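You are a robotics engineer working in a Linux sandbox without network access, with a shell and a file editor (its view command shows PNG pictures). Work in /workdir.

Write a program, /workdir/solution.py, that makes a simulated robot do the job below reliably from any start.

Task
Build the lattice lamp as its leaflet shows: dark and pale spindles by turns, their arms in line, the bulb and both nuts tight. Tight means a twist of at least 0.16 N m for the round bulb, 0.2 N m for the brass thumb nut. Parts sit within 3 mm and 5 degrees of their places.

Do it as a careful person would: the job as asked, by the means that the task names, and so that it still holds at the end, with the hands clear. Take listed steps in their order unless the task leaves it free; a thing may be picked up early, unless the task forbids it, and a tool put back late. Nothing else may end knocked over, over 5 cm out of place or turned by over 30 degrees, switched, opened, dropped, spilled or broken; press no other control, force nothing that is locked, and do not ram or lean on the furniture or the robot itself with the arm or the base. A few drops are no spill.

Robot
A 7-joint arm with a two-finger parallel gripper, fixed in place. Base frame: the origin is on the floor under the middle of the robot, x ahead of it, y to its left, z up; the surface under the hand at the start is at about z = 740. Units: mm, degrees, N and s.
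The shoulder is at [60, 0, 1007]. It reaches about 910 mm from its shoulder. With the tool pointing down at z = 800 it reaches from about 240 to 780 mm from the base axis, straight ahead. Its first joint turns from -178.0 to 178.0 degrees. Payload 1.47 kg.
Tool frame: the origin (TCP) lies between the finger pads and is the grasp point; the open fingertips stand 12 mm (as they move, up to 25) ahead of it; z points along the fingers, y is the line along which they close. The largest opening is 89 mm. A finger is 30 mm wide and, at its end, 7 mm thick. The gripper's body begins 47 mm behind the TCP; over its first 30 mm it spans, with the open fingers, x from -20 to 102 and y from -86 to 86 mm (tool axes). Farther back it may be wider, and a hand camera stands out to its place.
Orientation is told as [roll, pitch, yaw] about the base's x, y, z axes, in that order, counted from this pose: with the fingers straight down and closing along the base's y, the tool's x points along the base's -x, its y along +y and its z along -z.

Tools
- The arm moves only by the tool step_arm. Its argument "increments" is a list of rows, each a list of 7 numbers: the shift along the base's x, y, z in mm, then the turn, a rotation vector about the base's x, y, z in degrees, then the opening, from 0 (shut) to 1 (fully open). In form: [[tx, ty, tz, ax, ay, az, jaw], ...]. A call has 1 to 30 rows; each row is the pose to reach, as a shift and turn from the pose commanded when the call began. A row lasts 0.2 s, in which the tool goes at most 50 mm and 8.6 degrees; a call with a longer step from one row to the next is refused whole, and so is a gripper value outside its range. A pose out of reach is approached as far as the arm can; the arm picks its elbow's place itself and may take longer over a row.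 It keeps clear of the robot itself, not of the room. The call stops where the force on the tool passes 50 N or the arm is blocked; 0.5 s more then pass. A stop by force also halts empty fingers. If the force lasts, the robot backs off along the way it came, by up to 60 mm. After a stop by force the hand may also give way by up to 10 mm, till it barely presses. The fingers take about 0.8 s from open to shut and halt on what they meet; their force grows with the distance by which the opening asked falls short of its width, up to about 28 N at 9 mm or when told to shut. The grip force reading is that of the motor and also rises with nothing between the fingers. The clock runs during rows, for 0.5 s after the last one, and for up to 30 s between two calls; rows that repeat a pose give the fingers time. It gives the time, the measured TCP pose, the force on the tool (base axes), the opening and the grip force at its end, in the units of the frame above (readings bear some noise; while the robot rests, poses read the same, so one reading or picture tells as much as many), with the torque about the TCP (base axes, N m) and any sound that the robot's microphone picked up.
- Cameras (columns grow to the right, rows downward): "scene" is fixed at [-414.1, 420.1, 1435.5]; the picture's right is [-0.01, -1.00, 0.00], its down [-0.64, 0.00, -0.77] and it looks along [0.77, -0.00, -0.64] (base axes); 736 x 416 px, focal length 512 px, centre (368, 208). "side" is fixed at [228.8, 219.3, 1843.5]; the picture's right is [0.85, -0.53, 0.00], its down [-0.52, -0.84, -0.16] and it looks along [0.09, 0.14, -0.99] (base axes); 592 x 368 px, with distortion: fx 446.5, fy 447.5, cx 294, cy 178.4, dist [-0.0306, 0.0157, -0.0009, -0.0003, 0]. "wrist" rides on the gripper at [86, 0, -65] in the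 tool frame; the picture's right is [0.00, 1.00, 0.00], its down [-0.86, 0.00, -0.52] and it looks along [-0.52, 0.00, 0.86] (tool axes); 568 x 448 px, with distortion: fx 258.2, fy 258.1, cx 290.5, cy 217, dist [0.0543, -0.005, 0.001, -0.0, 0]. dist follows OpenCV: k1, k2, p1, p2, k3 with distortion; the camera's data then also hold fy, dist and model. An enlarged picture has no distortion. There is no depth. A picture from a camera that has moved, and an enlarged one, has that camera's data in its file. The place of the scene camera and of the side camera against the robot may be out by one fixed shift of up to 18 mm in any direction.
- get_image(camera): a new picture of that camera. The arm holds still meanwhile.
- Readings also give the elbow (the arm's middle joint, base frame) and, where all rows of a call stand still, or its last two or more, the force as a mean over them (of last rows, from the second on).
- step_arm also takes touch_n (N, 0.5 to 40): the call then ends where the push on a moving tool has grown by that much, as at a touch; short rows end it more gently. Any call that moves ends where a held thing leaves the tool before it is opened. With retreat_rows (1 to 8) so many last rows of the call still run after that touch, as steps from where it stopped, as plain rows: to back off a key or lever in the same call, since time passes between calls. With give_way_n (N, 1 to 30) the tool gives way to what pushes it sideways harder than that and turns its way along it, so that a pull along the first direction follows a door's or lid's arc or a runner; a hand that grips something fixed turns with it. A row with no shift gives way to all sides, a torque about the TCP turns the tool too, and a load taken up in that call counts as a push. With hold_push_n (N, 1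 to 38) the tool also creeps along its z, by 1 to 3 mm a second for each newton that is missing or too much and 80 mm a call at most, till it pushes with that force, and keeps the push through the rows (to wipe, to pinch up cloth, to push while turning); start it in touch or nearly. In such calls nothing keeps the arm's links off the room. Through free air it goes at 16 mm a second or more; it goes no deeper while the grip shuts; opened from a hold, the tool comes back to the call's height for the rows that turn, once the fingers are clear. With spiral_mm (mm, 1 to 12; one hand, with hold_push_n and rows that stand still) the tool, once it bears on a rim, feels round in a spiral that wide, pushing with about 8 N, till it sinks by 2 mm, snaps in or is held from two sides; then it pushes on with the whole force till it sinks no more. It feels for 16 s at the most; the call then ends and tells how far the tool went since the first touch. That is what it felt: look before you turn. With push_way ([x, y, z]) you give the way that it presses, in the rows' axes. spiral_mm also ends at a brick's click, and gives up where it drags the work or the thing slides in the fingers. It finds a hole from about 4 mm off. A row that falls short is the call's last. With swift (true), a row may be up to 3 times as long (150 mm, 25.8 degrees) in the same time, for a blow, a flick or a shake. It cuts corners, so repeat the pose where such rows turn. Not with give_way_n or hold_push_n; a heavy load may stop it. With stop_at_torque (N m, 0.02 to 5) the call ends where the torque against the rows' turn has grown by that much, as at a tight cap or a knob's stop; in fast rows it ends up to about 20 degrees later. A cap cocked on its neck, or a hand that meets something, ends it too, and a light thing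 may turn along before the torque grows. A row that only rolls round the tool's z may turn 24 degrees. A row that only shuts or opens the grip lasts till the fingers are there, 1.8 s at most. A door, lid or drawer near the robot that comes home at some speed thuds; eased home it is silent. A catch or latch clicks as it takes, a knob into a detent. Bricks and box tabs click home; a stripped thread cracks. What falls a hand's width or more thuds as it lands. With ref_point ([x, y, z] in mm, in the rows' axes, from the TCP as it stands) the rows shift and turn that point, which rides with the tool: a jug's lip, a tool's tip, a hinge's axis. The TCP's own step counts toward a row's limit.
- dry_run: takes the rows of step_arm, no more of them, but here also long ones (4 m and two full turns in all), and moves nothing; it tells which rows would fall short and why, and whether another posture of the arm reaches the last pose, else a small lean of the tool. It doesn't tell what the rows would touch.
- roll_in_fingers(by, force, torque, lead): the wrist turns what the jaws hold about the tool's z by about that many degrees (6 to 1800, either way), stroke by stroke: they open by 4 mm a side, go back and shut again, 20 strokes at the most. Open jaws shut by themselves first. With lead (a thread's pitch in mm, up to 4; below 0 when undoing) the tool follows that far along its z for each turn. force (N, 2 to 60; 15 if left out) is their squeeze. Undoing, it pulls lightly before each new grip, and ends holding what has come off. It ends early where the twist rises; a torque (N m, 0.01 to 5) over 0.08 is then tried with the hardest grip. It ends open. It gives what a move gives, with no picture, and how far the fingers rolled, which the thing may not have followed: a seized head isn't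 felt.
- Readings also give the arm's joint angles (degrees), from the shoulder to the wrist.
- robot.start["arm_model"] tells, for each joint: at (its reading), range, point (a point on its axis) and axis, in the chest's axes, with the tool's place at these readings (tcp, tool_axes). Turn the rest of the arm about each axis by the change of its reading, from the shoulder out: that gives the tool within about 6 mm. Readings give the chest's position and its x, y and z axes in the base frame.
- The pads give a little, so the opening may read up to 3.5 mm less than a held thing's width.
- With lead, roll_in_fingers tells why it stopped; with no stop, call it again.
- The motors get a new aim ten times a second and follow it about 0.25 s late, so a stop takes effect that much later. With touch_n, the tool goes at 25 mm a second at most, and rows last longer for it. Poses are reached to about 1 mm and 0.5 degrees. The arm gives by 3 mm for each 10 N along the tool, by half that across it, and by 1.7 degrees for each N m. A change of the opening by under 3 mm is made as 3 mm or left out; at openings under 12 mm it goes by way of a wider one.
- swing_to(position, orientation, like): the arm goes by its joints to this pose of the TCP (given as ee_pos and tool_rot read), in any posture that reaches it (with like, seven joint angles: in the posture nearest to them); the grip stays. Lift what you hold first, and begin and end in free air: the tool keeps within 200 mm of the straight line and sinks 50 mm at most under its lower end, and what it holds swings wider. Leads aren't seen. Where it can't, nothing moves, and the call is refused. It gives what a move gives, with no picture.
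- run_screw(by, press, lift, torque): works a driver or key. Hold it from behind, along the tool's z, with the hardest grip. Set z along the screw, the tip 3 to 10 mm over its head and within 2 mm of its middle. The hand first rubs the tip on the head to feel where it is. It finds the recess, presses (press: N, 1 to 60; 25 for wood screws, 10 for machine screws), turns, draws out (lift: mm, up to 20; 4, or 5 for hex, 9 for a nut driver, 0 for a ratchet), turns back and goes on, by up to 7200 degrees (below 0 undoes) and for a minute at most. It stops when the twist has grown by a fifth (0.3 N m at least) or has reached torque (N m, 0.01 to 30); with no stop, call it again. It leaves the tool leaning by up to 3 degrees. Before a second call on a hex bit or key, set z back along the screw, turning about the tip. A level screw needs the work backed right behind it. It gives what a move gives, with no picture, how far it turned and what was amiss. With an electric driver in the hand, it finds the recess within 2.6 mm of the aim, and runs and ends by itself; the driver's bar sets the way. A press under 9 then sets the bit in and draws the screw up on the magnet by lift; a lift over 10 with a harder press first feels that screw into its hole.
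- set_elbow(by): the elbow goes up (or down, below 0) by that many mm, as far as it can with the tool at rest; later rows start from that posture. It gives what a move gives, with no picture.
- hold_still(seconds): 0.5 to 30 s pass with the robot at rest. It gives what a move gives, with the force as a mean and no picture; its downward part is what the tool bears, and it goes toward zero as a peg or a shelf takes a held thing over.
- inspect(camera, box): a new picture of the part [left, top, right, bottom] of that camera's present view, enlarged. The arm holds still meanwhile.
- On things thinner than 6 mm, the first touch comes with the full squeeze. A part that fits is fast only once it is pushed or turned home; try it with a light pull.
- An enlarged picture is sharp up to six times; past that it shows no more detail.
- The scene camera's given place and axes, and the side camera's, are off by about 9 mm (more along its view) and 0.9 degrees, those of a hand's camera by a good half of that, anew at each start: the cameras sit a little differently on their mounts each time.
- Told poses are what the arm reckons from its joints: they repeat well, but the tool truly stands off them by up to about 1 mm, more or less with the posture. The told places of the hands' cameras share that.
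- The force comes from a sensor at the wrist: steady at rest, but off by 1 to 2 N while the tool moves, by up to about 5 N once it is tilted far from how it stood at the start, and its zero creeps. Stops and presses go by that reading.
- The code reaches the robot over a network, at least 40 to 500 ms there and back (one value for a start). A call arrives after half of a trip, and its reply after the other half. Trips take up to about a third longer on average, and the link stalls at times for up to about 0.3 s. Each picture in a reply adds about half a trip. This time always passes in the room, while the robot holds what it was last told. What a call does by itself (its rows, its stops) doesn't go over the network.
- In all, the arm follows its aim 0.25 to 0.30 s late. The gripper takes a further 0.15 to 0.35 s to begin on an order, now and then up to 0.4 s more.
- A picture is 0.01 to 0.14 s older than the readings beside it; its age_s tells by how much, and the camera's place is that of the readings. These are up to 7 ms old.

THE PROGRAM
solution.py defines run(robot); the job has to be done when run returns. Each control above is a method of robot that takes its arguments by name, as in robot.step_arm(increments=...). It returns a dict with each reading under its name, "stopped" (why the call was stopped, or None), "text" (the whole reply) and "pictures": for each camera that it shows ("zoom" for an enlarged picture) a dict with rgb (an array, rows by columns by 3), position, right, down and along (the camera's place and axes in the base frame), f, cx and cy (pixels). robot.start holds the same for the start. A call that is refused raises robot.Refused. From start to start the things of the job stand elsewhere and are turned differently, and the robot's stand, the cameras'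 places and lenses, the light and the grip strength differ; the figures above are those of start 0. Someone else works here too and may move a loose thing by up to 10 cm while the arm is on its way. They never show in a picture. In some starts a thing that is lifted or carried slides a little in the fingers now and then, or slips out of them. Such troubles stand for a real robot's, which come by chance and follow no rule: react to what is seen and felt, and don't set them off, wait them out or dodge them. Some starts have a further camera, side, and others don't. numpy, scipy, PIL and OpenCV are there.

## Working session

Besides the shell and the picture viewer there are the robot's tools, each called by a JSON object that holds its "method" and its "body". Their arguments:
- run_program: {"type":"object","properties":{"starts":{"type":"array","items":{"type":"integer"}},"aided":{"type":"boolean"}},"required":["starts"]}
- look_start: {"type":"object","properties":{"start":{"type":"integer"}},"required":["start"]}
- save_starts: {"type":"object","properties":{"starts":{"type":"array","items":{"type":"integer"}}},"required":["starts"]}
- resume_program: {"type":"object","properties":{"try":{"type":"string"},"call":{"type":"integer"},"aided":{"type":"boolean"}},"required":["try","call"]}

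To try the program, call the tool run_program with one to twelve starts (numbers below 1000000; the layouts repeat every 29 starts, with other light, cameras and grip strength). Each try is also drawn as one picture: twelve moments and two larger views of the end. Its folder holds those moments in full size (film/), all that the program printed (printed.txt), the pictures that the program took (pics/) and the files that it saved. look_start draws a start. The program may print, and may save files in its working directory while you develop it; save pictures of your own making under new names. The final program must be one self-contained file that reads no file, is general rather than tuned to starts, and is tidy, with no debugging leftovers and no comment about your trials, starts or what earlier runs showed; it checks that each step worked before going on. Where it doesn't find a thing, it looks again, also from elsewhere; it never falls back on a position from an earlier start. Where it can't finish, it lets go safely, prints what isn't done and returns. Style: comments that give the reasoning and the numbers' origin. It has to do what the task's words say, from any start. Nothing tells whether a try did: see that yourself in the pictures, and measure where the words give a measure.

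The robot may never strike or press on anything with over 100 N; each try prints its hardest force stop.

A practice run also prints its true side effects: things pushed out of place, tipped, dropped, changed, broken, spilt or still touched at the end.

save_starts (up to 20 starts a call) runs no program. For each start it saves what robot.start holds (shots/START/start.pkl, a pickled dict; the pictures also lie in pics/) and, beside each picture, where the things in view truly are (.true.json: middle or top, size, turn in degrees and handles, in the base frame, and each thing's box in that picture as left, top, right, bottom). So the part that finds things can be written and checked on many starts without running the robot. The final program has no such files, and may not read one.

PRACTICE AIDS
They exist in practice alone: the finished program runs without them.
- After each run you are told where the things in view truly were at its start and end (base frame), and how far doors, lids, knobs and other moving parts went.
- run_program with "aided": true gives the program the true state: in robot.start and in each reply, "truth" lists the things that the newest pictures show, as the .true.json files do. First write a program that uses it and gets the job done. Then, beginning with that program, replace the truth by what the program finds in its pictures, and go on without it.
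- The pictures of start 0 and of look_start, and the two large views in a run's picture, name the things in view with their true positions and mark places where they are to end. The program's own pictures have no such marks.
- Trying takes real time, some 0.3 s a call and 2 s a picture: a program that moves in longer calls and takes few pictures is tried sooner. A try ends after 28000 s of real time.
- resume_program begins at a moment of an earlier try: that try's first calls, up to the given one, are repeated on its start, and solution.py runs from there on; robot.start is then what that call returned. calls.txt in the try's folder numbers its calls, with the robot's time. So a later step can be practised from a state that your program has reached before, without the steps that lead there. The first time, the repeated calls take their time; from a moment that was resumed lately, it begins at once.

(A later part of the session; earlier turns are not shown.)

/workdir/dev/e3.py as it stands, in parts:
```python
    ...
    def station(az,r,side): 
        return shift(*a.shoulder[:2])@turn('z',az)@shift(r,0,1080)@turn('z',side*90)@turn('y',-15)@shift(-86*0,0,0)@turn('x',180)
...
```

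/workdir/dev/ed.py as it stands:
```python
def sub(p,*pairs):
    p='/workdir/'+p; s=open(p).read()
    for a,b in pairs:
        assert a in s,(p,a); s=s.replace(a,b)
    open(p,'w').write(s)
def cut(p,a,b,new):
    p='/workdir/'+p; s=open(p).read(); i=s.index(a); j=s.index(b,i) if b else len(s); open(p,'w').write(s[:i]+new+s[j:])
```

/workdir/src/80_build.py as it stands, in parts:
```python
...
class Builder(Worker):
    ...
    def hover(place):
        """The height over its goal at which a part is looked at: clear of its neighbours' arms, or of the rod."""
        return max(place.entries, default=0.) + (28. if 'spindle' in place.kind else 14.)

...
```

```bash
cd /workdir; cat src/80_build.py
```

```text
# ---------------------------------------------------------------------------
# Building the lamp.
# ---------------------------------------------------------------------------
# A place gives a part's pose in the plinth's frame, the heights over it at which the part meets a hole
# or rod, and the pose against it in which the hand's work on the part ends.
Place = collections.namedtuple('Place', 'name kind pose entries before', defaults=((), np.eye(4)))
THREADS = {'bulb': (2.8, .16), 'nut': (1.25, .2)}       # lead, and the twist that the task asks for
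PATIENCE = 7        # hitches at one place
MIDDLE_RAIL = shift(0, ROW, BAR_TOP + POST_LENGTH)


class Builder(Worker):
    """Works through the leaflet."""

    def __init__(self, robot):
        super().__init__(robot)
        self.places = []
        self.tight = set()      # the names of the places whose thread was felt to be tight

    def read_leaflet(self):
        """The leaflet's steps in their order."""
        def away(x):
            return np.linalg.norm((apply(self.table.plinth.pose, [x, ROW, 0]) - self.arm.shoulder)[:2])

        # The hand leans away from the rods and toward the robot, so outer and far spindles go first.
        holes = sorted(range(-2, 3), key=lambda k: (abs(k) < 2, -away(k * PITCH)))
        rods = (('left', -ROD_X), ('right', ROD_X))
        places = [Place('bulb', 'bulb', shift(0, SOCKET_Y, 56.4), (SOCKET_TOP - 64.4,), shift(z=8.))]
        for level, rail_name, floor, colours in (('lower', 'middle rail', BAR_TOP, ('dark', 'pale')),
                                                 ('upper', 'top rail', MIDDLE_RAIL[2, 3] + 20, ('pale', 'dark'))):
            places += [Place(f'{level} {side} post', 'post', shift(x, ROW, floor), (ROD_TOP - floor,)) for side, x in rods]
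            places += [Place(f'{level} spindle {k + 3}', colours[k % 2] + ' spindle',
                             shift(k * PITCH, ROW, floor - TENON), (TENON,)) for k in holes]
            places.append(Place(rail_name, rail_name, shift(0, ROW, floor + POST_LENGTH),
                                (ROD_TOP - floor - POST_LENGTH, TENON)))
        places += [Place(f'{side} nut', 'nut', shift(x, ROW, 202.), (), shift(z=7.)) for side, x in rods]
        # The finger behind the top rail needs the panel leaning back, so it is let go 6 mm over the slot's floor.
        self.places = places + [Place('panel', 'panel', shift(0, SLOT_Y, SLOT_FLOOR), (SLOT_TOP - SLOT_FLOOR - 6.,),
                                      shift(z=10.) @ turn('x', -3.) @ shift(z=-4.))]

    def undone(self):
        return [place for place in self.places if all(thing.place != place.name for thing in self.table.things)]

    def layer(self, place):
        """The posts and spindles that stand free when this place's turn has come."""
        before = itertools.takewhile(lambda other: other is not place, self.places)
        return list(itertools.takewhile(lambda other: other.name.startswith(('lower', 'upper')), list(before)[::-1]))

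    def goal(self, place):
        """What carries the place, and the part's pose there."""
        plinth = self.table.plinth
        if place.name.startswith('upper spindle'):
            rail = self.table.all('middle rail')[0]
            return rail, twin(rail.kind, rail.pose, plinth.pose) @ inverse(MIDDLE_RAIL) @ place.pose
        return plinth, plinth.pose @ place.pose

    @staticmethod
    def hover(place):
        """The height over its goal at which a part is looked at: clear of its neighbours' arms, or of the rod."""
        return max(place.entries, default=0.) + (28. if 'spindle' in place.kind else 14.)

    def plan(self, place, things):
        """The best plan for getting one of the things into the place; any that lie on the plinth go first."""
        base, goal = self.goal(place)
        plans = [self.planner.plan(thing, goal @ place.before, base, self.hover(place)) for thing in things]
        plans = [plan for plan in plans if np.isfinite(plan.cost)]
        if not plans:
            raise Hitch('no grip has room', things[0].centre) if things else Hitch('no such part is to be seen')
        return min(plans, key=lambda plan: (not self.table.over_plinth(plan.thing.centre), plan.cost))

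    def fetch(self, place):
        """Take a part for the place, planning anew on what a close look shows."""
        arm, table = self.arm, self.table
        for panel in table.loose('panel') if place.kind == 'panel' else ():
            views = self.study(panel.centre, 130., 3)
            fit(panel, views, table.others(panel), FREE, (8., 6., 4., 3., 2.))
            table.find_lean(panel, views)
            self.confirm(panel, views)
        plan = self.plan(place, table.loose(place.kind))
        for _ in range(3):
            tool = plan.source @ plan.grip.tool
            arm.set_opening(plan.grip.gap + 3.)
            self.travel(shift(z=60) @ tool)
            view = self.look(plan.thing)
            plan = self.plan(place, [plan.thing])
            if arm.steps(tool, plan.source @ plan.grip.tool, 15., 12.) < 1 and plan.grip.gap < arm.opening + 1.:
                self.take(plan, view)
                return plan
        raise Hitch('the looks do not agree')

    def slot_in(self, goal):
        """The slot is barely longer than the panel, so one corner goes in first and is drawn to the slot's end."""
        arm = self.arm

        def at(along, height, tilt=3.):
            corner = goal @ shift(90.)
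            return (shift(z=height) @ corner @ shift(along, across) @ turn('y', tilt) @ inverse(corner)
                    @ goal @ inverse(self.in_hand))

        def resisted(tool, mm):
            self.press(tool, mm, 4.)
            touched = arm.reply['stopped']
            arm.rest()
            return touched or abs((arm.torque - torque) @ tool[:3, 1]) > .18 or arm.force[2] - force[2] > 2.

        # The slot's mouth lies 11 mm over the goal and takes the panel from 1.6 mm off; the stops at its ends reach to 7.
        for across in (0., 2., -2., 4., -4.):
            self.check(arm.glide(at(-7., 15.), 6.))
            arm.rest()
            force, torque = arm.force, arm.torque
            if not resisted(at(-7., 1.5), 1.5):
                break
            self.check(arm.glide(at(-7., 15.), 6.))
        else:
            raise Hitch('the panel does not go in')
        for along in np.arange(-4., 8., 1.2):
            if resisted(at(along, 1.5), 1.5):
                break
        if resisted(at(along - 1., 0., 0.), 1.5) and resisted(at(along - 2., 0., 0.), 1.5):
            raise Hitch('an end of the panel is caught')

    def put_panel(self, place, plan):
        """The panel can't be laid aside, so after a miss it is squared up on the table and brought anew."""
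        for attempt in range(4):
            if attempt or not plan.final:
                self.change_grip(grips('panel')[0])
            base, goal = self.goal(place)
            goal = self.planner.rate(Relief(self.table.others(self.held)), 'panel', goal @ place.before, [self.grip], 30.)[1][0]
            try:
                return self.slot_in(self.carry(plan._replace(base=base, goal=goal), self.hover(place)))
            except Hitch as hitch:
                if not self.held or attempt == 3:
                    raise
                print(f'{place.name}: {hitch}')
                self.rise()

    def centre_nut(self, goal):
        """Set the nut on the rod's tip, and follow the tip's push until it sits centred."""
        for _ in range(4):
            push = self.lower(goal, ())
            if np.linalg.norm(push[:2]) < 2.:
                return
            goal = shift(*.6 * unit(push[:2])) @ goal
            self.check(self.arm.glide(shift(z=3.) @ self.arm.pose, 2.))
        self.lower(goal, ())

    def start_thread(self):
        """The fingers roll about the tool's axis, so a part that has slid is turned till its thread holds, and taken anew."""
        arm, axis = self.arm, shift(*self.held.pose[:3, 3])
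        self.check(arm.glide(axis @ turn('z', -45.) @ inverse(axis) @ arm.aim, 12.))
        arm.set_opening(self.grip.gap)
        self.in_hand = inverse(self.grip.tool)
        self.check(arm.glide(axis @ turn('z', bearing(self.held.pose[:3, 0])) @ self.grip.tool, 6.))

    def tighten(self, place):
        """Screw the part in the fingers down until the wrist feels the twist, with some to spare."""
        if self.held and self.arm.steps(self.in_hand, inverse(self.grip.tool), 2.5, 1.5) > 1:
            self.start_thread()
        lead, twist_asked = THREADS[place.kind]
        spare = 1.4
        for _ in range(int(10. / lead) + 3):        # the threads are 8 mm long
            stopped = self.arm.command('roll_in_fingers', by=360, force=15, torque=spare * twist_asked, lead=lead)
            if 'rose to the torque' in (stopped or ''):
                self.tight.add(place.name)
                break
            if 'nothing' in (stopped or ''):
                break
            spare = 1.15 if stopped else spare

    def right_panel(self, place):
        """The slot lets the panel lean so far that its middle is 4.7 mm off.  Upright it stays so, but
        a nudge often sends it over to the other side, so it is looked at after each one."""
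        arm, goal, opening, height = self.arm, self.goal(place)[1], 64., 2 * SHAPES['panel'].centre[2]
        # The rear finger works between the crest and a nut; the other one passes in front of the lattice.
        tools = [goal @ hand_pose((x, -opening / 2, height + fingertip(opening)), heading)
                 for x, heading in ((70., 0.), (-70., 180.))]
        tool = tools[self.planner.easiest([shift(z=65.) @ tool for tool in tools], opening)]

        def at(back, up):
            """The pose with the rear pad's tip so far from the middle of the upright panel's top edge."""
            return shift(*back * goal[:3, 1] + up * UP) @ tool

        arm.set_opening(opening)
        self.travel(at(14., 65.))
        for nudge in range(30):
            self.check(arm.glide(at(14., 9.), 5., touch_n=4.))
            self.robot.hold_still(seconds=2.)       # it rocks for a while
            panel = self.sight(place, [self.picture(Thing('panel', goal), 14.)])
            edge = apply(inverse(goal) @ panel.pose, height * UP)[1] if panel else 0.
            if abs(edge) < 4.6:
                return
            if edge > 0:
                # It tips onto its foot by itself once its top edge is within 3 mm of upright.
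                self.check(arm.glide(at(14., -5.), 3., touch_n=3.))
                self.check(arm.glide(at(3.6 - .5 * (nudge % 4), -5.), .5))
            else:
                # No finger fits between it and the rail, so the fingertip bears on its edge and takes it along.
                self.check(arm.glide(at(edge - 2.5, 5.), 5., touch_n=4.))
                self.press(at(edge - 2.5, -4.), .6, 3.)
                for way in (-.6 * UP, (2.5 - edge) * goal[:3, 1], 5. * UP):
                    self.check(arm.glide(shift(*way) @ arm.aim, 1.))

    def push_flat(self, spindle):
        """Square a spindle between the rails by a light push of the shut fingertips on the flat of its block."""
        arm = self.arm
        arm.set_opening(0.)
        # The hand leans away from the rail; its leading corner lies 16 mm aside and 2 mm behind the tips.
        options = [(side[:3, 1], side @ hand_pose((0, 8.75, 40.), 90. * np.sign(tilt), tilt)
                    @ shift(16. * np.sign(tilt), 0, 2. - fingertip(0.)))
                   for side in (spindle.pose, spindle.pose @ turn('z', 180.)) for tilt in (30., 40., 50., -40., -50.)]
        outward, tool = options[self.planner.easiest([shift(*16. * way) @ pose for way, pose in options], 2.)]
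        self.travel(shift(*16. * outward) @ tool)
        self.check(arm.glide(shift(*5. * outward) @ tool, 3., touch_n=3.))
        self.press(shift(*-5. * outward) @ tool, .5, 3.)
        self.check(arm.glide(shift(*16. * outward) @ tool, 3.))

    def line_up_arms(self):
        """A spindle between the rails may turn by some degrees while the nuts are tightened."""
        table = self.table
        for _ in range(3):
            views, askew = self.study(apply(table.plinth.pose, MIDDLE_RAIL[:3, 3] + 10. * UP), 110., 4), []
            table.refit(table.plinth, views, LEVEL)
            for spindle in table.all('dark spindle') + table.all('pale spindle'):
                seen, others = Thing(spindle.kind, spindle.pose), table.others(spindle)
                best_of(seen, [seen.pose @ turn('z', yaw) for yaw in range(-24, 25, 4)], np.zeros((1, 3)), views, others, 1.)
                fit(seen, views, others, doubt([1., 1., .5, .5, .5, 5.]), (1.2, .7, .5, .4, .3))
                askew += [spindle] * bool(angle_between(seen.pose[:3, 0], spindle.pose[:3, 0]) > 2.8)
            if not askew:
                return
            for spindle in askew:
                self.push_flat(spindle)

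    def install(self, place):
        """Get a part into the place and see that it sits there."""
        goal = self.goal(place)[1]
        started = [thing for thing in self.table.loose(place.kind)
                   if place.kind in THREADS and np.linalg.norm((thing.pose - goal)[:2, 3]) < 4.]
        if started:
            plan = self.plan(place, started)
            tool, self.grip = shift(z=(plan.thing.pose - plan.goal)[2, 3]) @ plan.goal @ plan.grip.tool, plan.grip
            self.arm.set_opening(plan.grip.gap)
            self.travel(shift(z=20.) @ tool)
            self.check(self.arm.glide(tool, 5., touch_n=6.))
        else:
            for _ in range(3):
                plan = self.fetch(place)
                if plan.final or place.kind == 'panel':
                    break
                self.stand(plan)
            else:
                raise Hitch('the part cannot be brought to a grip that fits')
            if place.kind == 'panel':
                self.put_panel(place, plan)
            elif place.kind == 'nut':
                self.deliver(plan, self.hover(place), self.centre_nut)
            else:
                self.deliver(plan, self.hover(place), lambda goal: self.lower(goal, place.entries))
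        if place.kind in THREADS:
            self.tighten(place)
        plan.thing.pose = self.goal(place)[1]
        self.release(plan.thing.pose)
        if place.kind == 'panel':
            self.right_panel(place)
            views = self.study(plan.thing.centre, 130., 3)
        else:
            views = [self.picture(plan.thing, 10.)]
        if not self.judge(place, views):
            raise Hitch('the part is not seen to sit right')

    def sight(self, place, views):
        """The part at or near the place as the pictures show it, if they show one."""
        table, goal = self.table, self.goal(place)[1]
        thing = Thing(place.kind, goal)
        table.things = [other for other in table.things
                        if other.kind != thing.kind or np.linalg.norm(other.centre - thing.centre) > 20.]
        if place.kind == 'panel':
            table.find_lean(thing, views)
        else:
            best_of(thing, [goal], np.arange(0., 11., 1.5)[:, None] * UP, views, table.things, 1.)
            if 'spindle' in thing.kind:
                table.find_arms(thing, views)
            spreads = [.3, .3, 3., .1, .1, .1] if place.kind in THREADS else [1.5, 1.5, 1.5, 1.5, 1.5, 5.]
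            fit(thing, views, table.things, doubt(spreads))
        if match(thing, views, table.things)[0] < .5:
            return None
        table.things.append(thing)
        return thing

    def judge(self, place, views):
        """Tell whether a part sits right at the place; one that only sits near it counts as loose."""
        thing, goal = self.sight(place, views), self.goal(place)[1]
        if not thing:
            return False
        # Within the task's 3 mm and 5 degrees, less what the pictures may be out by.  The panel is
        # judged at its foot, as taking it out again would not cure a lean.
        mark, most = (np.zeros(3), 4.6) if place.kind == 'panel' else (thing.shape.centre, 3.2)
        seen = twin(thing.kind, thing.pose, goal)
        off = np.linalg.norm(apply(seen, mark) - apply(goal, mark))
        turned = angle_between(seen[:3, 0], goal[:3, 0]) if len(symmetries(thing.kind)) < 24 else 0.
        if off < 2.6 and max(turned, angle_between(seen[:3, 2], UP)) < most:
            if place.kind not in THREADS or place.name in self.tight:
                thing.place, thing.pose = place.name, goal
        return bool(thing.place)

    def check_layer(self, rail):
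        """Before a rail shuts them in, see that the posts and spindles still sit right."""
        views = self.study(apply(self.table.plinth.pose @ rail.pose, [0, 0, -25.]), 130., 2)
        if not all([self.judge(place, views) for place in self.layer(rail)]):
            raise Hitch('a part under it does not sit right')

    def recover(self, place, spot):
        """After a hitch: get clear with an empty hand, and see how things stand where it happened."""
        table = self.table
        self.empty_hand()
        at_lamp = table.over_plinth(spot, 60.)
        views = self.study(spot + 60. * at_lamp * UP, 170., 5)
        if at_lamp:
            table.follow_plinth(views)
            for other in self.layer(place) + [place]:
                self.judge(other, views)
        table.review(views, spot, 140.)     # things are moved by 100 mm at most
        self.search(PARTS)

    def empty_hand(self):
        if self.held:
            self.set_down()
        if not self.arm.jaw:
            self.arm.set_opening(self.arm.opening + 12.)
        self.rise()

    def build(self):
        """Work through the places; after a hitch, put things in order and go on from the first one undone."""
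        hitches = collections.Counter()
        upset = spot = None
        while self.undone() and max(hitches.values(), default=0) < PATIENCE:
            place = upset or self.undone()[0]
            try:
                if upset:
                    self.recover(place, spot)
                else:
                    if 'rail' in place.kind:
                        self.check_layer(place)
                    elif place.kind == 'panel' and hitches[place.name] < 3:
                        self.line_up_arms()
                    self.install(place)
                upset = None
            except (Hitch, self.robot.Refused) as hitch:
                print(f'{place.name}: {hitch}')
                hitches[place.name] += 1
                upset, spot = place, getattr(hitch, 'spot', None)
                spot = np.r_[(self.arm.pose[:3, 3] if spot is None else spot)[:2], TABLE + 20.]


def run(robot):
    builder = Builder(robot)
    try:
        builder.survey()
        builder.read_leaflet()
        builder.build()
        builder.empty_hand()
    except (Hitch, robot.Refused) as hitch:
        print(f'stopped: {hitch}')
    if not builder.places:
        print('nothing is built')
    elif builder.undone():
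        print('not done: ' + ', '.join(place.name for place in builder.undone()))
    else:
        print('the lamp is built')
```

```bash
cd /workdir; cat src/60_plan.py src/45_grips.py
```

```text
# ---------------------------------------------------------------------------
# Choosing grips and ways.
# ---------------------------------------------------------------------------
class Hitch(Exception):
    """A step did not go as expected, at the hand or else at the given spot."""

    def __init__(self, text, spot=None):
        super().__init__(text)
        self.spot = spot


REGRASP = 4.    # the cost of standing a part up and taking it anew
Plan = collections.namedtuple('Plan', 'cost thing grip source goal base final')


class Planner:
    """Rates tool poses by the arm's reach and the hand's room."""

    def __init__(self, arm, table):
        self.arm, self.table = arm, table
        self.failures = collections.Counter()       # added costs of the grips that went wrong on a thing

    def costs(self, relief, tools, gap, rise):
        """For tool poses that are come to from so far above."""
        cost = np.maximum(self.arm.strain(tools), self.arm.strain(shift(z=rise) @ tools))
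        fingers, body = hand_points(round(gap) - 2)
        wrist, forearm = self.arm.posture(tools)[:2]
        ball = np.vstack([circle(70., -20., 25.)[0], circle(45., -60., 25.)[0]])
        at_wrist = np.tile(np.eye(4), (len(tools), 1, 1))
        at_wrist[:, :3, 3] = wrist
        for poses, points, weight in ((tools, fingers, .5), (tools, body, 1.5), (at_wrist, ball, 1.5)):
            open_ = np.isfinite(cost)
            cost[open_] += weight * relief.crowding(poses[open_], points)
        return cost

    def turning(self, tools):
        """Of poses that are much alike, the one with the least turn from the hand's present pose wins."""
        return .06 * (3 - (tools[..., :3, :3] * self.arm.pose[:3, :3]).sum(axis=(-1, -2)))

    def rate(self, relief, kind, pose, options, rise, skews=(0.,)):
        """For each grip its least cost on a part at this pose, and the part's pose as the grip would have it.

        That is one of its symmetric poses, or one that is a little skew: the pads square a loose part."""
        holds = np.array([[grip.tool @ shift(z=fingertip(grip.width)) @ turn('x', skew) @ shift(z=-fingertip(grip.width))
                           for skew in skews] for grip in options])
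        tools = ((pose @ symmetries(kind))[:, None] @ holds[:, None]).reshape(len(options), -1, 4, 4)
        cost = self.costs(relief, tools.reshape(-1, 4, 4), max(grip.gap for grip in options), rise)
        cost = cost.reshape(len(options), -1) + np.where(tools[..., 2, 2] < -.2, 0., np.inf)
        cost += .5 * (np.degrees(np.arccos(np.clip(-tools[..., 2, 2], -1, 1))) / 50.) ** 2
        cost += self.turning(tools) + np.resize(np.abs(skews) / 2., cost.shape[1])
        return cost.min(axis=1), np.array([T[k] @ inverse(grip.tool) for T, k, grip in zip(tools, cost.argmin(axis=1), options)])

    def easiest(self, tools, gap):
        """The index of the best one among these poses of the empty hand."""
        cost = self.costs(Relief(self.table.things), np.array(tools), gap, 0.) + self.turning(np.array(tools))
        if not np.isfinite(cost.min()):
            raise Hitch('the hand has no room')
        return cost.argmin()

    def has_room(self, thing, tool, gap):
        relief = Relief(self.table.others(thing))
        return all(relief.room([tool], points)[0] > 0 for points in hand_points(round(gap) - 4))

    def stations(self, thing, relief, bare=False):
        """Places where a part can be stood up and taken anew, each with a cost, its base and a list of poses."""
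        table, holes, spots = self.table, [], []
        if 'spindle' in thing.kind:
            holes = [(rack, apply(rack.pose, [x, 0, 20 - TENON])) for rack in table.all('rack') for x in RACK_HOLES]
        elif thing.kind == 'bulb':
            holes = [(holder, apply(holder.pose, [0, 0, HOLDER_FLOOR])) for holder in table.all('holder')]
        elif thing.kind == 'panel' and not bare:
            return [(0., stand, [stand.pose @ shift(z=STAND_FLOOR)]) for stand in table.all('stand')]
        holes = [(base, p) for base, p in holes if not bare
                 and all(other.shape.distance(apply(inverse(other.pose), p + 18 * UP)) > 12 for other in table.others(thing, base))]
        if thing.kind != 'bulb' or bare:
            spots = grid(700., 35.) + [*self.arm.shoulder[:2], TABLE]
            spots = spots[table.on_top(spots) > thing.shape.radius + 40]
            ring = np.vstack([circle(r, 9., 12.)[0] for r in spaced(0., min(thing.shape.solids[0].half[0], 25.) + 25, 12.)])
            spots = [(None, p) for p in spots[relief.room([shift(*p) for p in spots], ring) >= 15]]

        def handy(place):
            return (abs(np.linalg.norm((place[1] - self.arm.shoulder)[:2]) - 470)
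                    + .3 * np.linalg.norm(place[1] - thing.centre))

        def fitting(p):
            turns = range(0, 180, 15) if len(symmetries(thing.kind)) < 24 else (0,)
            poses = np.array([shift(*p) @ turn('z', yaw) for yaw in turns])
            if thing.shape.radius > 100:
                poses = poses[relief.room(shift(z=9.) @ poses, thing.shape.skin) >= 15]
            return list(poses)

        # A spindle on the bare table stands on a tenon 7 mm across, so holes go first.
        found = []
        for extra, places in ((0., holes), (4. * ('spindle' in thing.kind), spots)):
            stations = ((extra, base, fitting(p)) for base, p in sorted(places, key=handy))
            found += itertools.islice((station for station in stations if station[2]), 3)
        return found

    def plan(self, thing, goal, base, rise):
        """The best way to get the thing to the goal: at once, or else first to a station."""
        relief = Relief(self.table.others(thing))
        options = grips(thing.kind)
        own = np.array([grip.cost + self.failures[thing, grip] for grip in options])
        take, sources = self.rate(relief, thing.kind, thing.pose, options, 50., (0., 5., -5.))
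        put, goals = np.full(len(options), np.inf), np.zeros_like(sources)
        final = np.flatnonzero([grip.final for grip in options])
        put[final], goals[final] = self.rate(relief, thing.kind, goal, [options[k] for k in final], rise)
        k = (own + take + put).argmin()
        best = Plan((own + take + put)[k], thing, options[k], sources[k], goals[k], base, True)
        first, second = (np.argsort(own + cost)[:count] for cost, count in ((take, 10), (put, 4)))
        least = REGRASP + (own + take).min() + (own + put).min()
        for extra, station, poses in self.stations(thing, relief, thing.kind == 'panel') if least < best.cost else ():
            for pose in poses if least + extra < best.cost else ():
                via, places = self.rate(relief, thing.kind, pose, [options[k] for k in np.r_[first, second]], 50.)
                down, on = (own + take)[first] + via[:len(first)], (own + put)[second] + via[len(first):]
                cost, k = REGRASP + extra + down.min() + on.min(), first[down.argmin()]
                if cost < best.cost:
                    best = Plan(cost, thing, options[k], sources[k], places[down.argmin()], station, False)
        return best

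    def aside(self, thing, grip, bare):
        """The best way to stand the held part down, if wished on the bare table."""
        relief, plans = Relief(self.table.others(thing)), []
        for extra, station, poses in self.stations(thing, relief, bare):
            for pose in poses:
                cost, goal = self.rate(relief, thing.kind, pose, [grip], 50.)
                plans.append(Plan(extra + cost[0], thing, grip, None, goal[0], station, False))
        return min(plans, key=lambda plan: plan.cost, default=None)

    def footing(self, panel, holds):
        """A pose on the bare table in which the panel can be held by each of these grips."""
        relief = Relief(self.table.others(panel))
        poses = np.array([pose @ flip for _, _, station in self.stations(panel, relief, True)
                          for pose in station for flip in symmetries('panel')])
        cost = sum(self.costs(relief, poses @ grip.tool, grip.gap, 50.) for grip in holds)
        return poses[(cost + self.turning(poses @ holds[0].tool)).argmin()]

    def vantages(self, spot, distance, count):
        """Tool poses from which the camera looks down at a spot on a slant, from sides far apart."""
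        sides = np.arange(0., 360., 15.)
        eyes = [shift(*spot) @ turn('z', side) @ turn('y', slant) @ shift(z=distance) @ turn('x', 180.) @ turn('z', roll)
                for side in sides for slant in (45., 35.) for roll in range(0, 360, 30)]
        tools = np.array(eyes) @ inverse(self.arm.camera.mount)
        cost = self.costs(Relief(self.table.things), tools, FULL_OPENING, 0.) + 2 * (1 + tools[:, 2, 2])
        cost, tools = cost.reshape(len(sides), -1), tools.reshape(len(sides), -1, 4, 4)
        chosen, least = [], cost.min(axis=1)
        while len(chosen) < count and np.isfinite(least.min()):
            chosen.append(least.argmin())
            apart = np.abs(wrap(sides - sides[chosen[-1]]))
            least = least + np.where(apart < 20, np.inf, 60. / np.maximum(apart, 1.))
        outward = bearing(spot - self.arm.shoulder)
        return [tools[k, cost[k].argmin()] for k in sorted(chosen, key=lambda k: (sides[k] - outward) % 360)]

    def within_reach(self, poses):
        """The poses, drawn toward the first joint where they are too far out."""
        poses = np.array(poses)
        for _ in range(80):
            far = self.arm.posture(poses)[2] > SPAN
            poses[far, :2, 3] -= 3. * unit(poses[far, :2, 3] - self.arm.shoulder[:2])
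        return list(poses)

    def way(self, target, held=None):
        """Legs from here to the target: up, round the first joint and down, as low as is safe."""
        arm, relief = self.arm, Relief(self.table.others(held))
        points = np.vstack(hand_points(round(arm.opening)))
        if held:
            points = np.vstack([points, thinned(apply(inverse(arm.pose) @ held.pose, held.shape.skin), 4.)])
        # A longer way passes over any small part that may have been moved into it.
        far = np.linalg.norm((target - arm.pose)[:2, 3]) > 60.
        floor = far * (TABLE + 100. - min((points @ T[2, :3]).min() for T in (arm.pose, target)))
        ways, level = [], max(arm.pose[2, 3], target[2, 3], floor)
        direct = [None] if min(arm.pose[2, 3], target[2, 3]) > floor else []
        for height in direct + list(np.arange(level, max(level + 1, TABLE + 440.), 20.)):
            a, b = (T if height is None else shift(z=height - T[2, 3]) @ T for T in (arm.pose, target))
            legs = [self.within_reach(leg) for leg in (arm.line(arm.pose, a), arm.arc(a, b), arm.line(b, target))]
            legs[-1][-1] = target
            poses = [arm.pose] + sum(legs, [])
            fine = [T for p, q in zip(poses, poses[1:]) for T in arm.line(p, q, 11.)]
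            cost = np.minimum(relief.crowding(fine, points), 50.).sum()
            ways.append((cost + .01 * ((height or level - 20.) - level), legs))
            if cost < .1:
                break
        return min(ways, key=lambda way: way[0])[1]


# ---------------------------------------------------------------------------
# Ways to hold the parts, and the room that the hand needs.
# ---------------------------------------------------------------------------
def hand_pose(place, heading, tilt=0.):
    """Tool pose with the camera's side toward the heading; a positive tilt lowers that side."""
    return shift(*place) @ turn('z', heading) @ turn('y', tilt) @ turn('x', 180.)


class Grip:
    """The tool's pose in a part's frame.

    The point lies on the pads, 'depth' behind the tips and 'aside' toward the camera.  A final grip
    is one that the part may be built in with; the others only serve to stand it up within reach."""

    def __init__(self, point, width, depth, tilt, heading=0., aside=0., cost=0., final=True):
        self.tool = hand_pose(point, heading, tilt) @ shift(-aside, 0., depth - fingertip(width))
        self.point, self.width, self.tilt, self.final = point, width, tilt, final
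        self.gap = width + (10. if width > 6 else 4.)       # the opening before and after; the panel has little room
        self.cost = cost + (tilt / 40.) ** 2 * .5 + abs(aside) / 16.


@functools.lru_cache(None)
def grips(kind):
    if 'spindle' in kind:
        # Flat on the block the pads fix the arms' line; on the top bead and collar they leave the heading free.
        found = [Grip((0, 0, 40), 17.5, 10, tilt) for tilt in range(-50, 51, 10)]
        found += [Grip((0, 0, 40), 17.5, 4, tilt, cost=.4) for tilt in range(-20, 21, 10)]
        found += [Grip((0, 0, 60), 16.6, 6, tilt, heading, np.clip(tilt / 3.5, -9, 9), .5, False)
                  for tilt in (-45, -30, -15, 15, 30, 45) for heading in range(30, 151, 15)]
        found += [Grip((0, 0, 64), 16.6, 4, tilt, 90, -np.sign(tilt) * aside, 1., False)
                  for tilt, aside in ((60, 8), (-60, 8), (75, 6), (-75, 6), (90, 0), (-90, 0))]
    elif kind == 'post':
        found = [Grip((0, 0, 44), 23.6, 16, tilt) for tilt in range(-60, 61, 10)]
        found += [Grip((0, 0, 51), 23.6, 6, tilt, aside=-np.sign(tilt) * 8, cost=.5) for tilt in (-75, -60, -45, 45, 60, 75)]
    elif kind == 'bulb':
        found = [Grip((0, 0, BULB_WAIST), 44.8, 12, tilt, final=tilt == 0) for tilt in range(-48, 49, 12)]
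    elif kind == 'nut':
        found = [Grip((0, 0, 7), 26., 4.5, tilt, cost=1.5 * abs(tilt)) for tilt in (0, -1.5, 1.5, -3, 3)]
        found += [Grip((0, 0, 9), 26., 3, tilt, aside=np.sign(tilt) * 8, final=False) for tilt in (-30, 30)]
    elif kind == 'panel':
        # Behind the top rail the fingers only have room upright, between the crest and a nut.  There the
        # camera stands out beyond the panel's end and sees its foot.
        found = [Grip((70, 0, 143.5), 3., 6, 0)]
        found += [Grip((x, 0, 138), 3., 11, tilt, cost=abs(x - 30) / 150, final=False)
                  for x in (-76, -40, 0, 40, 76) for tilt in range(-75, 76, 15)]
    else:
        found = [Grip((x, 0, 3 + 16 * np.sin(np.radians(abs(tilt)))), 28., 0, tilt, cost=abs(x) / 30)
                 for x in range(-60, 61, 15) for tilt in range(-30, 31, 15)]
    body = hand_points(0)[1]
    return [grip for grip in found if SHAPES[kind].distance(apply(grip.tool, body)).min() > 5.]


@functools.lru_cache(None)
def symmetries(kind):
    """The moves after which a part looks and fits as before."""
    turns = [turn('z', angle) for angle in range(0, 360, 15 if kind in ('post', 'bulb', 'nut') else 180)]
    if kind == 'post' or 'spindle' in kind:
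        middle = shift(*SHAPES[kind].centre)
        turns += [middle @ turn('y', 180.) @ inverse(middle) @ T for T in turns]
    return np.array(turns)


@functools.lru_cache(None)
def hand_points(opening):
    """Points on the fingers, and on the rest of the hand up to the wrist, in the tool's frame."""
    wrist = Lathe([(50, -295), (50, -185)])
    return tuple(thinned(np.vstack([apply(solid.at, solid.skin(step)) for solid in solids]), .8 * step)
                 for solids, step in ((finger_boxes(opening), 4.5), (HAND_BODY + [wrist], 8.)))


class Relief:
    """The height of whatever stands on the table, widened by a few margins.

    Nothing is taken to be hollow underneath, so a pose that is clear can be left straight up."""
    CELL = 1.25
    MARGINS = (2., 4., 8., 15.)

    def __init__(self, things):
        P = np.vstack([apply(thing.pose, thing.shape.skin) for thing in things])
        self.corner = P[:, :2].min(axis=0) - 30.
        cells = ((P[:, :2] - self.corner) / self.CELL).astype(int)
        heights = np.zeros(cells.max(axis=0) + 24, np.int16)
        np.maximum.at(heights, tuple(cells.T), np.round(10 * (P[:, 2] - TABLE)).astype(np.int16))
        self.maps = [cv2.dilate(heights, cv2.getStructuringElement(cv2.MORPH_ELLIPSE, (2 * round(m / self.CELL) + 1,) * 2))
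                     for m in self.MARGINS]

    def room(self, poses, points):
        """For each pose, the widest margin that the points keep; 0 where they touch."""
        poses = np.asarray(poses, np.float32)
        room = np.zeros(len(poses))
        for first in range(0, len(poses), 200):
            T = poses[first:first + 200]
            x, y, z = (T[:, :3, :3] @ points.T.astype(np.float32) + T[:, :3, 3:]).transpose(1, 0, 2)
            rows, columns = (np.clip((v - np.float32(c)) / self.CELL, 0, n - 1).astype(np.int32)
                             for v, c, n in zip((x, y), self.corner, self.maps[0].shape))
            cells = rows * self.maps[0].shape[1] + columns
            for margin, heights in zip(self.MARGINS, self.maps):
                over = (z - heights.ravel()[cells] / np.float32(10)).min(axis=1) - TABLE
                room[first:first + 200][over > margin / 2] = margin
        return room

    def crowding(self, poses, points):
        """A cost for each pose that grows as its margin shrinks."""
        room = self.room(poses, points)
        return np.where(room > 0, 6. / np.maximum(room, 1.) - .4, np.inf)
```

```bash
cd /workdir; python3 - <<'E'
exec(open('dev/ed.py').read())
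sub('src/60_plan.py',
 ('''    def plan(self, thing, goal, base, rise):
        """The best way to get the thing to the goal: at once, or else first to a station."""
''','''    def plan(self, thing, goal, base, rise, begun=None):
        """The best way to get the thing to the goal: at once, or else first to a station.

        A grip that is begun is kept against what one step of margin can cost."""
'''),
 ('''own = np.array([grip.cost + self.failures[thing, grip] for grip in options])''',
  '''own = np.array([grip.cost + self.failures[thing, grip] - 2.5 * (grip is begun) for grip in options])'''))
sub('src/80_build.py',
 ('def plan(self, place, things):','def plan(self, place, things, begun=None):'),
 ('base, self.hover(place)) for thing in things]','base, self.hover(place), begun) for thing in things]'),
 ('''        for _ in range(3):
            tool = plan.source @ plan.grip.tool''','''        for _ in range(4):
            tool = plan.source @ plan.grip.tool'''),
 ('plan = self.plan(place, [plan.thing])\n            if arm.steps','plan = self.plan(place, [plan.thing], plan.grip)\n            if arm.steps'))
E
cat dev/x6.py; cat dev/h.py; cat build.sh
```

```text
CK=None
ONLY=None
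PATIENCE=3
def run(robot):
    w=begin(robot,CK)
    try:
        if not CK: w.survey()
        w.read_leaflet()
        if ONLY: w.places=[p for p in w.places if any(k in p.name for k in ONLY)]
        w.build(); checkpoint(w,'end'); w.empty_hand()
    except Exception as e:
        log('FAIL',repr(e),[f'{f.name}:{f.lineno}' for f in traceback.extract_tb(e.__traceback__) if f.name!='new']); checkpoint(w,'fail')
        side(w,w.arm.pose[:3,3],70)
    print('undone',[p.name for p in w.undone()])
    side(w,w.table.plinth.centre,140)


# ---- development harness ----
import pickle, time, builtins, os, traceback
from PIL import Image
np.set_printoptions(suppress=True,precision=2,linewidth=170)
_log=open('log.txt','w')
def log(*a): builtins.print(*a,file=_log,flush=True)
def print(*a): log('PRINT',*a); builtins.print(*a)
def show(T): return np.r_[T[:3,3].round(1), Rotation.from_matrix(T[:3,:3]).as_euler('xyz',degrees=True).round(1)].tolist()
def diff(A,B):
    "B against A: shift of the origin and turn, base axes"
    return np.r_[(B[:3,3]-A[:3,3]).round(1),np.degrees(untwist(B@inverse(A))[3:]).round(1)].tolist()
class Proxy:
    def __init__(s,robot,n=0): s.r=robot; s.n=n; s.start=robot.start; s.Refused=robot.Refused; s.truth=None
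    def __getattr__(s,name):
        def call(**k):
            r=getattr(s.r,name)(**k); s.n+=1
            if r.get('truth'): s.truth=r['truth']
            if name not in ('get_image','inspect','hold_still'):
                o={a:b for a,b in k.items() if a!='increments'}
                inc=k.get('increments'); d=f"{len(inc)}x{np.round(inc[-1],1).tolist()}" if inc else ''
                if name=='dry_run': log(f'  #{s.n} dry',r['text'][:200]); return r
                st=(r['stopped'] or '').replace('the force on the tool changed by as much as was asked','TOUCH')
                log(f"  #{s.n} {name if name!='step_arm' else ''}{d}{o or ''} -> {r['ee_pos']} F{r['wrist_force']} T{r['ft_torque']} w{r['gripper_width']} {'j'+str(np.round(r['joint angles']).astype(int).tolist()) if len(k.get('increments',()))>8 else ''} {st[:170]}".replace(', ',',').replace('.0,',',').replace('.0]',']'))
                t=r['text']
                if name in('roll_in_fingers',) or 'sound' in t or 'spiral_mm' in k: log('    TEXT',' | '.join(l for l in t.split('\n') if not l.startswith(('ee_pos','tool_rot','wrist_f','ft_t','gripper_w','grip_f','joint a','elbow','chest','time','joints allow','mean f'))))
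            return r
        return call
def overlay(view,things,others=()):
    im=(255*(view.rgb/255.)**.7).astype('uint8')
    for t in things:
        X,n=view.outline(t.shape,t.pose,[o for o in others if o is not t])
        for u in view.project(X)[0]: cv2.circle(im,(int(round(u[0])),int(round(u[1]))),0,(0,255,255),-1)
    return im
def state(w):
    return dict(n=w.robot.n,things=[(t.kind,t.pose.copy(),t.place) for t in w.table.things],outline=w.table.outline,error=w.arm.camera.error,mount=w.arm.camera.mount,tone=w.arm.camera.table_tone,jaw=w.arm.jaw,aim=w.arm.aim,
        held=w.table.things.index(w.held) if w.held else None,in_hand=w.in_hand,grip=grips(w.held.kind).index(w.grip) if w.held else None,extra={k:v for k,v in vars(w).items() if isinstance(v,(int,float,str,np.ndarray,set))})
def checkpoint(w,name=''):
    os.makedirs('ck',exist_ok=True); d=state(w); d['start']=w.start0; pickle.dump(d,open(f'ck/{w.robot.n}.pkl','wb')); log('CHECKPOINT',w.robot.n,name,'t',w.arm.reply['time'])
_W=[]
def _view(s,picture,_old=Arm.view):
    v=_old(s,picture)
    if _W:
        w=_W[0]; w.track(); os.makedirs('v',exist_ok=True); v.n=w.robot.n
        pic=dict(picture); pic['rgb']=cv2.imencode('.png',np.ascontiguousarray(picture['rgb'][...,:3]))[1]
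        pickle.dump(dict(state(w),pic=pic,tool=s.pose,opening=s.opening,truth=w.robot.truth),open(f'v/{v.n}.pkl','wb'))
    return v
Arm.view=_view
_M=[]
def _match(thing,views,others,_old=match):
    r=_old(thing,views,others)
    if _W and views and hasattr(views[-1],'n') and not _W[0].__dict__.get('quiet'):
        v=views[-1]; v.drawn=getattr(v,'drawn',{}); v.drawn[thing.kind,tuple((thing.centre/30).round())]=Thing(thing.kind,thing.pose.copy(),thing.shape); _M.append((v,thing.kind,r,thing.pose.copy()))
    return r
match=_match
def flush():
    for v in {id(m[0]):m[0] for m in _M}.values(): Image.fromarray(overlay(v,v.drawn.values())).save(f'v/{v.n}.jpg',quality=92)
    out=list(_M); _M.clear(); return out
def true_error(w,kind,pose):
    c=apply(pose,SHAPES[kind].centre); T=[q for q in (w.robot.truth or []) if q.get('name','').replace('bored ','')==kind and 'centre' in q]
    if not T: return ''
    q=min(T,key=lambda q:np.linalg.norm(q['centre']-c)); lean=angle_between(pose[:3,2],UP)
    return f"TRUE {(q['centre']-c).round(1).tolist()} tilt {min(q.get('tilt',0),180-q.get('tilt',0))} vs {min(lean,180-lean):.1f}"+(f" yaw {(q['yaw']-bearing(pose[:3,0])+90)%180-90:.1f}" if kind!='post' else '')
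def sc(m): return f'{m[2][0]:.2f}/{m[2][1]}'
def wrapm(cls,name,after,before=None):
    if not hasattr(cls,name): return
    old=getattr(cls,name)
    def new(s,*a,**k):
        b=before(s,*a,**k) if before else None; r=None
        try: r=old(s,*a,**k); return r
        finally:
            try: after(s,r,b,*a,**k)
            except Exception: log(traceback.format_exc()[-300:])
    setattr(cls,name,new)
def _look(w,r,b,t,*a):
    m=flush(); log('look',m[-1][0].n,t.kind,sc(m[-1]),diff(b,t.pose),true_error(w,t.kind,t.pose))
wrapm(Worker,'look',_look,lambda w,t,*a:t.pose.copy())
def _take(w,r,b,p,*a):
    m=flush(); log('take',m and m[-1][0].n,m and sc(m[-1]),m and diff(b,m[-1][3]),m and true_error(w,p.thing.kind,m[-1][3]),'w',w.arm.opening)
wrapm(Worker,'take',_take,lambda w,p,*a:p.thing.pose.copy())
def _lih(w,r,b,v,*a):
    m=flush(); t=w.held; log('in hand',v.n,' '.join(sc(x) for x in m),diff(m[0][3],m[-1][3]),'ACCEPTED' if np.abs(b-w.in_hand).max()>1e-6 else '',true_error(w,t.kind,m[0][3]))
wrapm(Worker,'look_in_hand',_lih,lambda w,*a:w.in_hand.copy())
def _lap(w,r,b,v):
    t=w.held; match(t,[v],w.table.others(t)); m=flush(); log('along panel',v.n,sc(m[-1]),'change in panel axes',show(inverse(b)@w.in_hand))
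wrapm(Worker,'look_along_panel',_lap,lambda w,*a:w.in_hand.copy())
def _refit(tb,r,b,base,*a):
    flush(); log('refit',base.kind,f'{r[0]:.2f}/{r[1]}',diff(b,base.pose))
wrapm(Table,'refit',_refit,lambda tb,base,*a:base.pose.copy())
wrapm(Worker,'lower',lambda w,r,b,goal,*a:log('lowered',((w.arm.pose@w.in_hand)[:3,3]-goal[:3,3]).round(1).tolist(),'calls',w.robot.n-b),lambda w,*a:w.robot.n)
def _verify(w,r,b,t,*a):
    m=flush(); T=twin(t.kind,m[-1][3],b); log('judge',m[-1][0].n,t.name,r,sc(m[-1]),diff(b@shift(*SHAPES[t.kind].centre),T@shift(*SHAPES[t.kind].centre)),true_error(w,t.kind,m[-1][3]))
wrapm(Builder,'sight',lambda w,r,b,p,v:p.kind=='panel' and log('sight panel',r and show(inverse(w.goal(p)[1])@r.pose)))
def _fit(thing,views,others,st,slacks=(3., 2., 1.2, .7, .4, .3),_old=fit):
    _old(thing,views,others,st,slacks)
    if _W and getattr(_W[0],'lining',None) is not None and 'spindle' in thing.kind: _W[0].lining.append(thing); match(thing,views,others)
fit=_fit
def _lined(w,r,b):
    flush(); P=w.table.plinth.pose
    for k in range(0,len(w.lining),10): log('arms',' '.join(f"{wrap(2*(bearing(t.pose[:3,0])-bearing(P[:3,0])))/2:.1f}({true_error(w,t.kind,t.pose).split(' ')[-1]})" for t in w.lining[k:k+10]))
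    w.lining=None
wrapm(Builder,'line_up_arms',_lined,lambda w:setattr(w,'lining',[]))
wrapm(Builder,'push_flat',lambda w,r,b,t:log('PUSHED FLAT',t.place))
wrapm(Builder,'start_thread',lambda w,r,b:log('STARTED THREAD'))
wrapm(Builder,'judge',_verify,lambda w,t,*a:w.goal(t)[1].copy())
def _confirm(w,r,b,t,V):
    if len(V)>2: m=flush(); log('confirm',t.kind,sc(m[-1]),show(t.pose))
wrapm(Worker,'confirm',_confirm)
def _plan(w,p,b,place,things):
    if p: log(f'plan {place.name} cost {p.cost:.1f} tilt {p.grip.tilt} final {p.final} take',show(p.source@p.grip.tool),'put',show(p.goal@p.grip.tool),f'{time.process_time()-b:.1f}s')
wrapm(Builder,'plan',_plan,lambda *a:time.process_time())
def _quiet(tb,*a):
    _W[0].quiet=True; return list(tb.things),time.process_time()
def _rec(tb,r,b,*a):
    w=_W[0]; w.quiet=False; log(f'recognise {time.process_time()-b[1]:.0f}s missing',{k:tb.missing(k) for k in KIT if tb.missing(k)},'gone',[t.kind for t in b[0] if t not in tb.things])
    for t in tb.things:
        if t not in b[0]: log('  +' if len(b[0])<3 else '+',t.kind,f'{getattr(t,"sc",0):.2f}/{getattr(t,"ed",0):.2f}',show(t.pose),true_error(w,t.kind,t.pose))
    log('  rejected',[(t.kind,round(float(t.sc),2),t.centre.round().tolist()) for t in sorted((t for t in tb.rejected if not any(overlap(t,o) for o in tb.things)),key=lambda t:-t.sc)[:3]])
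wrapm(Table,'recognise',_rec,_quiet)
def _trials(s,*a,_old=Table.trials):
    for q,e,t in _old(s,*a): t.sc=q; t.ed=e; yield q,e,t
Table.trials=_trials
wrapm(Builder,'install',lambda w,r,b,p:None,lambda w,p:checkpoint(w,'BUILD '+p.name))
wrapm(Builder,'recover',lambda w,r,b,*a:None,lambda w,p,*a:(checkpoint(w,'RECOVER '+p.name),side(w,w.arm.pose[:3,3]-[0,0,40],110),log('TRUTH',[(q['name'][-7:],q['centre'],q['tilt']) for q in w.robot.truth or [] if np.linalg.norm(np.array(q['centre'])-w.arm.pose[:3,3])<250])))
def begin(robot,ck=None):
    if ck is None:
        w=Builder(Proxy(robot)); w.start0={k:v for k,v in robot.start.items()}
    else:
        d=pickle.load(open(f'/workdir/runs/{ck[0]}/ck/{ck[1]}.pkl','rb')); p=Proxy(robot,d['n']); p.start=d['start']; w=Builder(p); w.start0=d['start']
        vars(w).update(d['extra']); w.arm.note(robot.start); w.arm.jaw=d['jaw']; w.arm.aim=d.get('aim',w.arm.pose); w.arm.camera.error=d['error']; w.arm.camera.table_tone=d['tone']; w.table.outline=d['outline']
        for k,T,b in d['things']: t=Thing(k,T); t.place=b; w.table.things.append(t)
        w.table.plinth=w.table.things[0]; w.held=None if d['held'] is None else w.table.things[d['held']]; w.in_hand=d['in_hand']
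        if w.held: w.grip=grips(w.held.kind)[d['grip']]
    _W.append(w); return w
def side(w,p,h=70,cam='scene',name=None):
    sc=w.start0['pictures'][cam]; c=np.array(p)-sc['position']; d=c@sc['along']; u=sc['cx']+sc['f']*(c@sc['right'])/d; v=sc['cy']+sc['f']*(c@sc['down'])/d; r=sc['f']*h/d; H,W=sc['rgb'].shape[:2]
    pic=w.robot.inspect(camera=cam,box=[max(0,u-r*1.3),max(0,v-r),min(W,u+r*1.3),min(H,v+r)])['pictures']['zoom']
    os.makedirs('v',exist_ok=True); Image.fromarray((255*(pic['rgb'][...,:3]/255.)**.7).astype('uint8')).save(f'v/{w.robot.n}s.jpg',quality=92)
# [ONLY="['panel']"] build.sh [dev script] [run checkpoint]
cd /workdir; if [ -z "$1" ]; then cat src/*.py > solution.py; else cat src/*.py dev/h.py dev/$1.py > solution.py; fi
if [ -n "$2" ]; then sed -i "s/^CK=None/CK=('$2',$3)/" solution.py; fi
if [ -n "$ONLY" ]; then sed -i "s/^ONLY=None/ONLY=$ONLY/" solution.py; fi
python3 dev/lint.py
```

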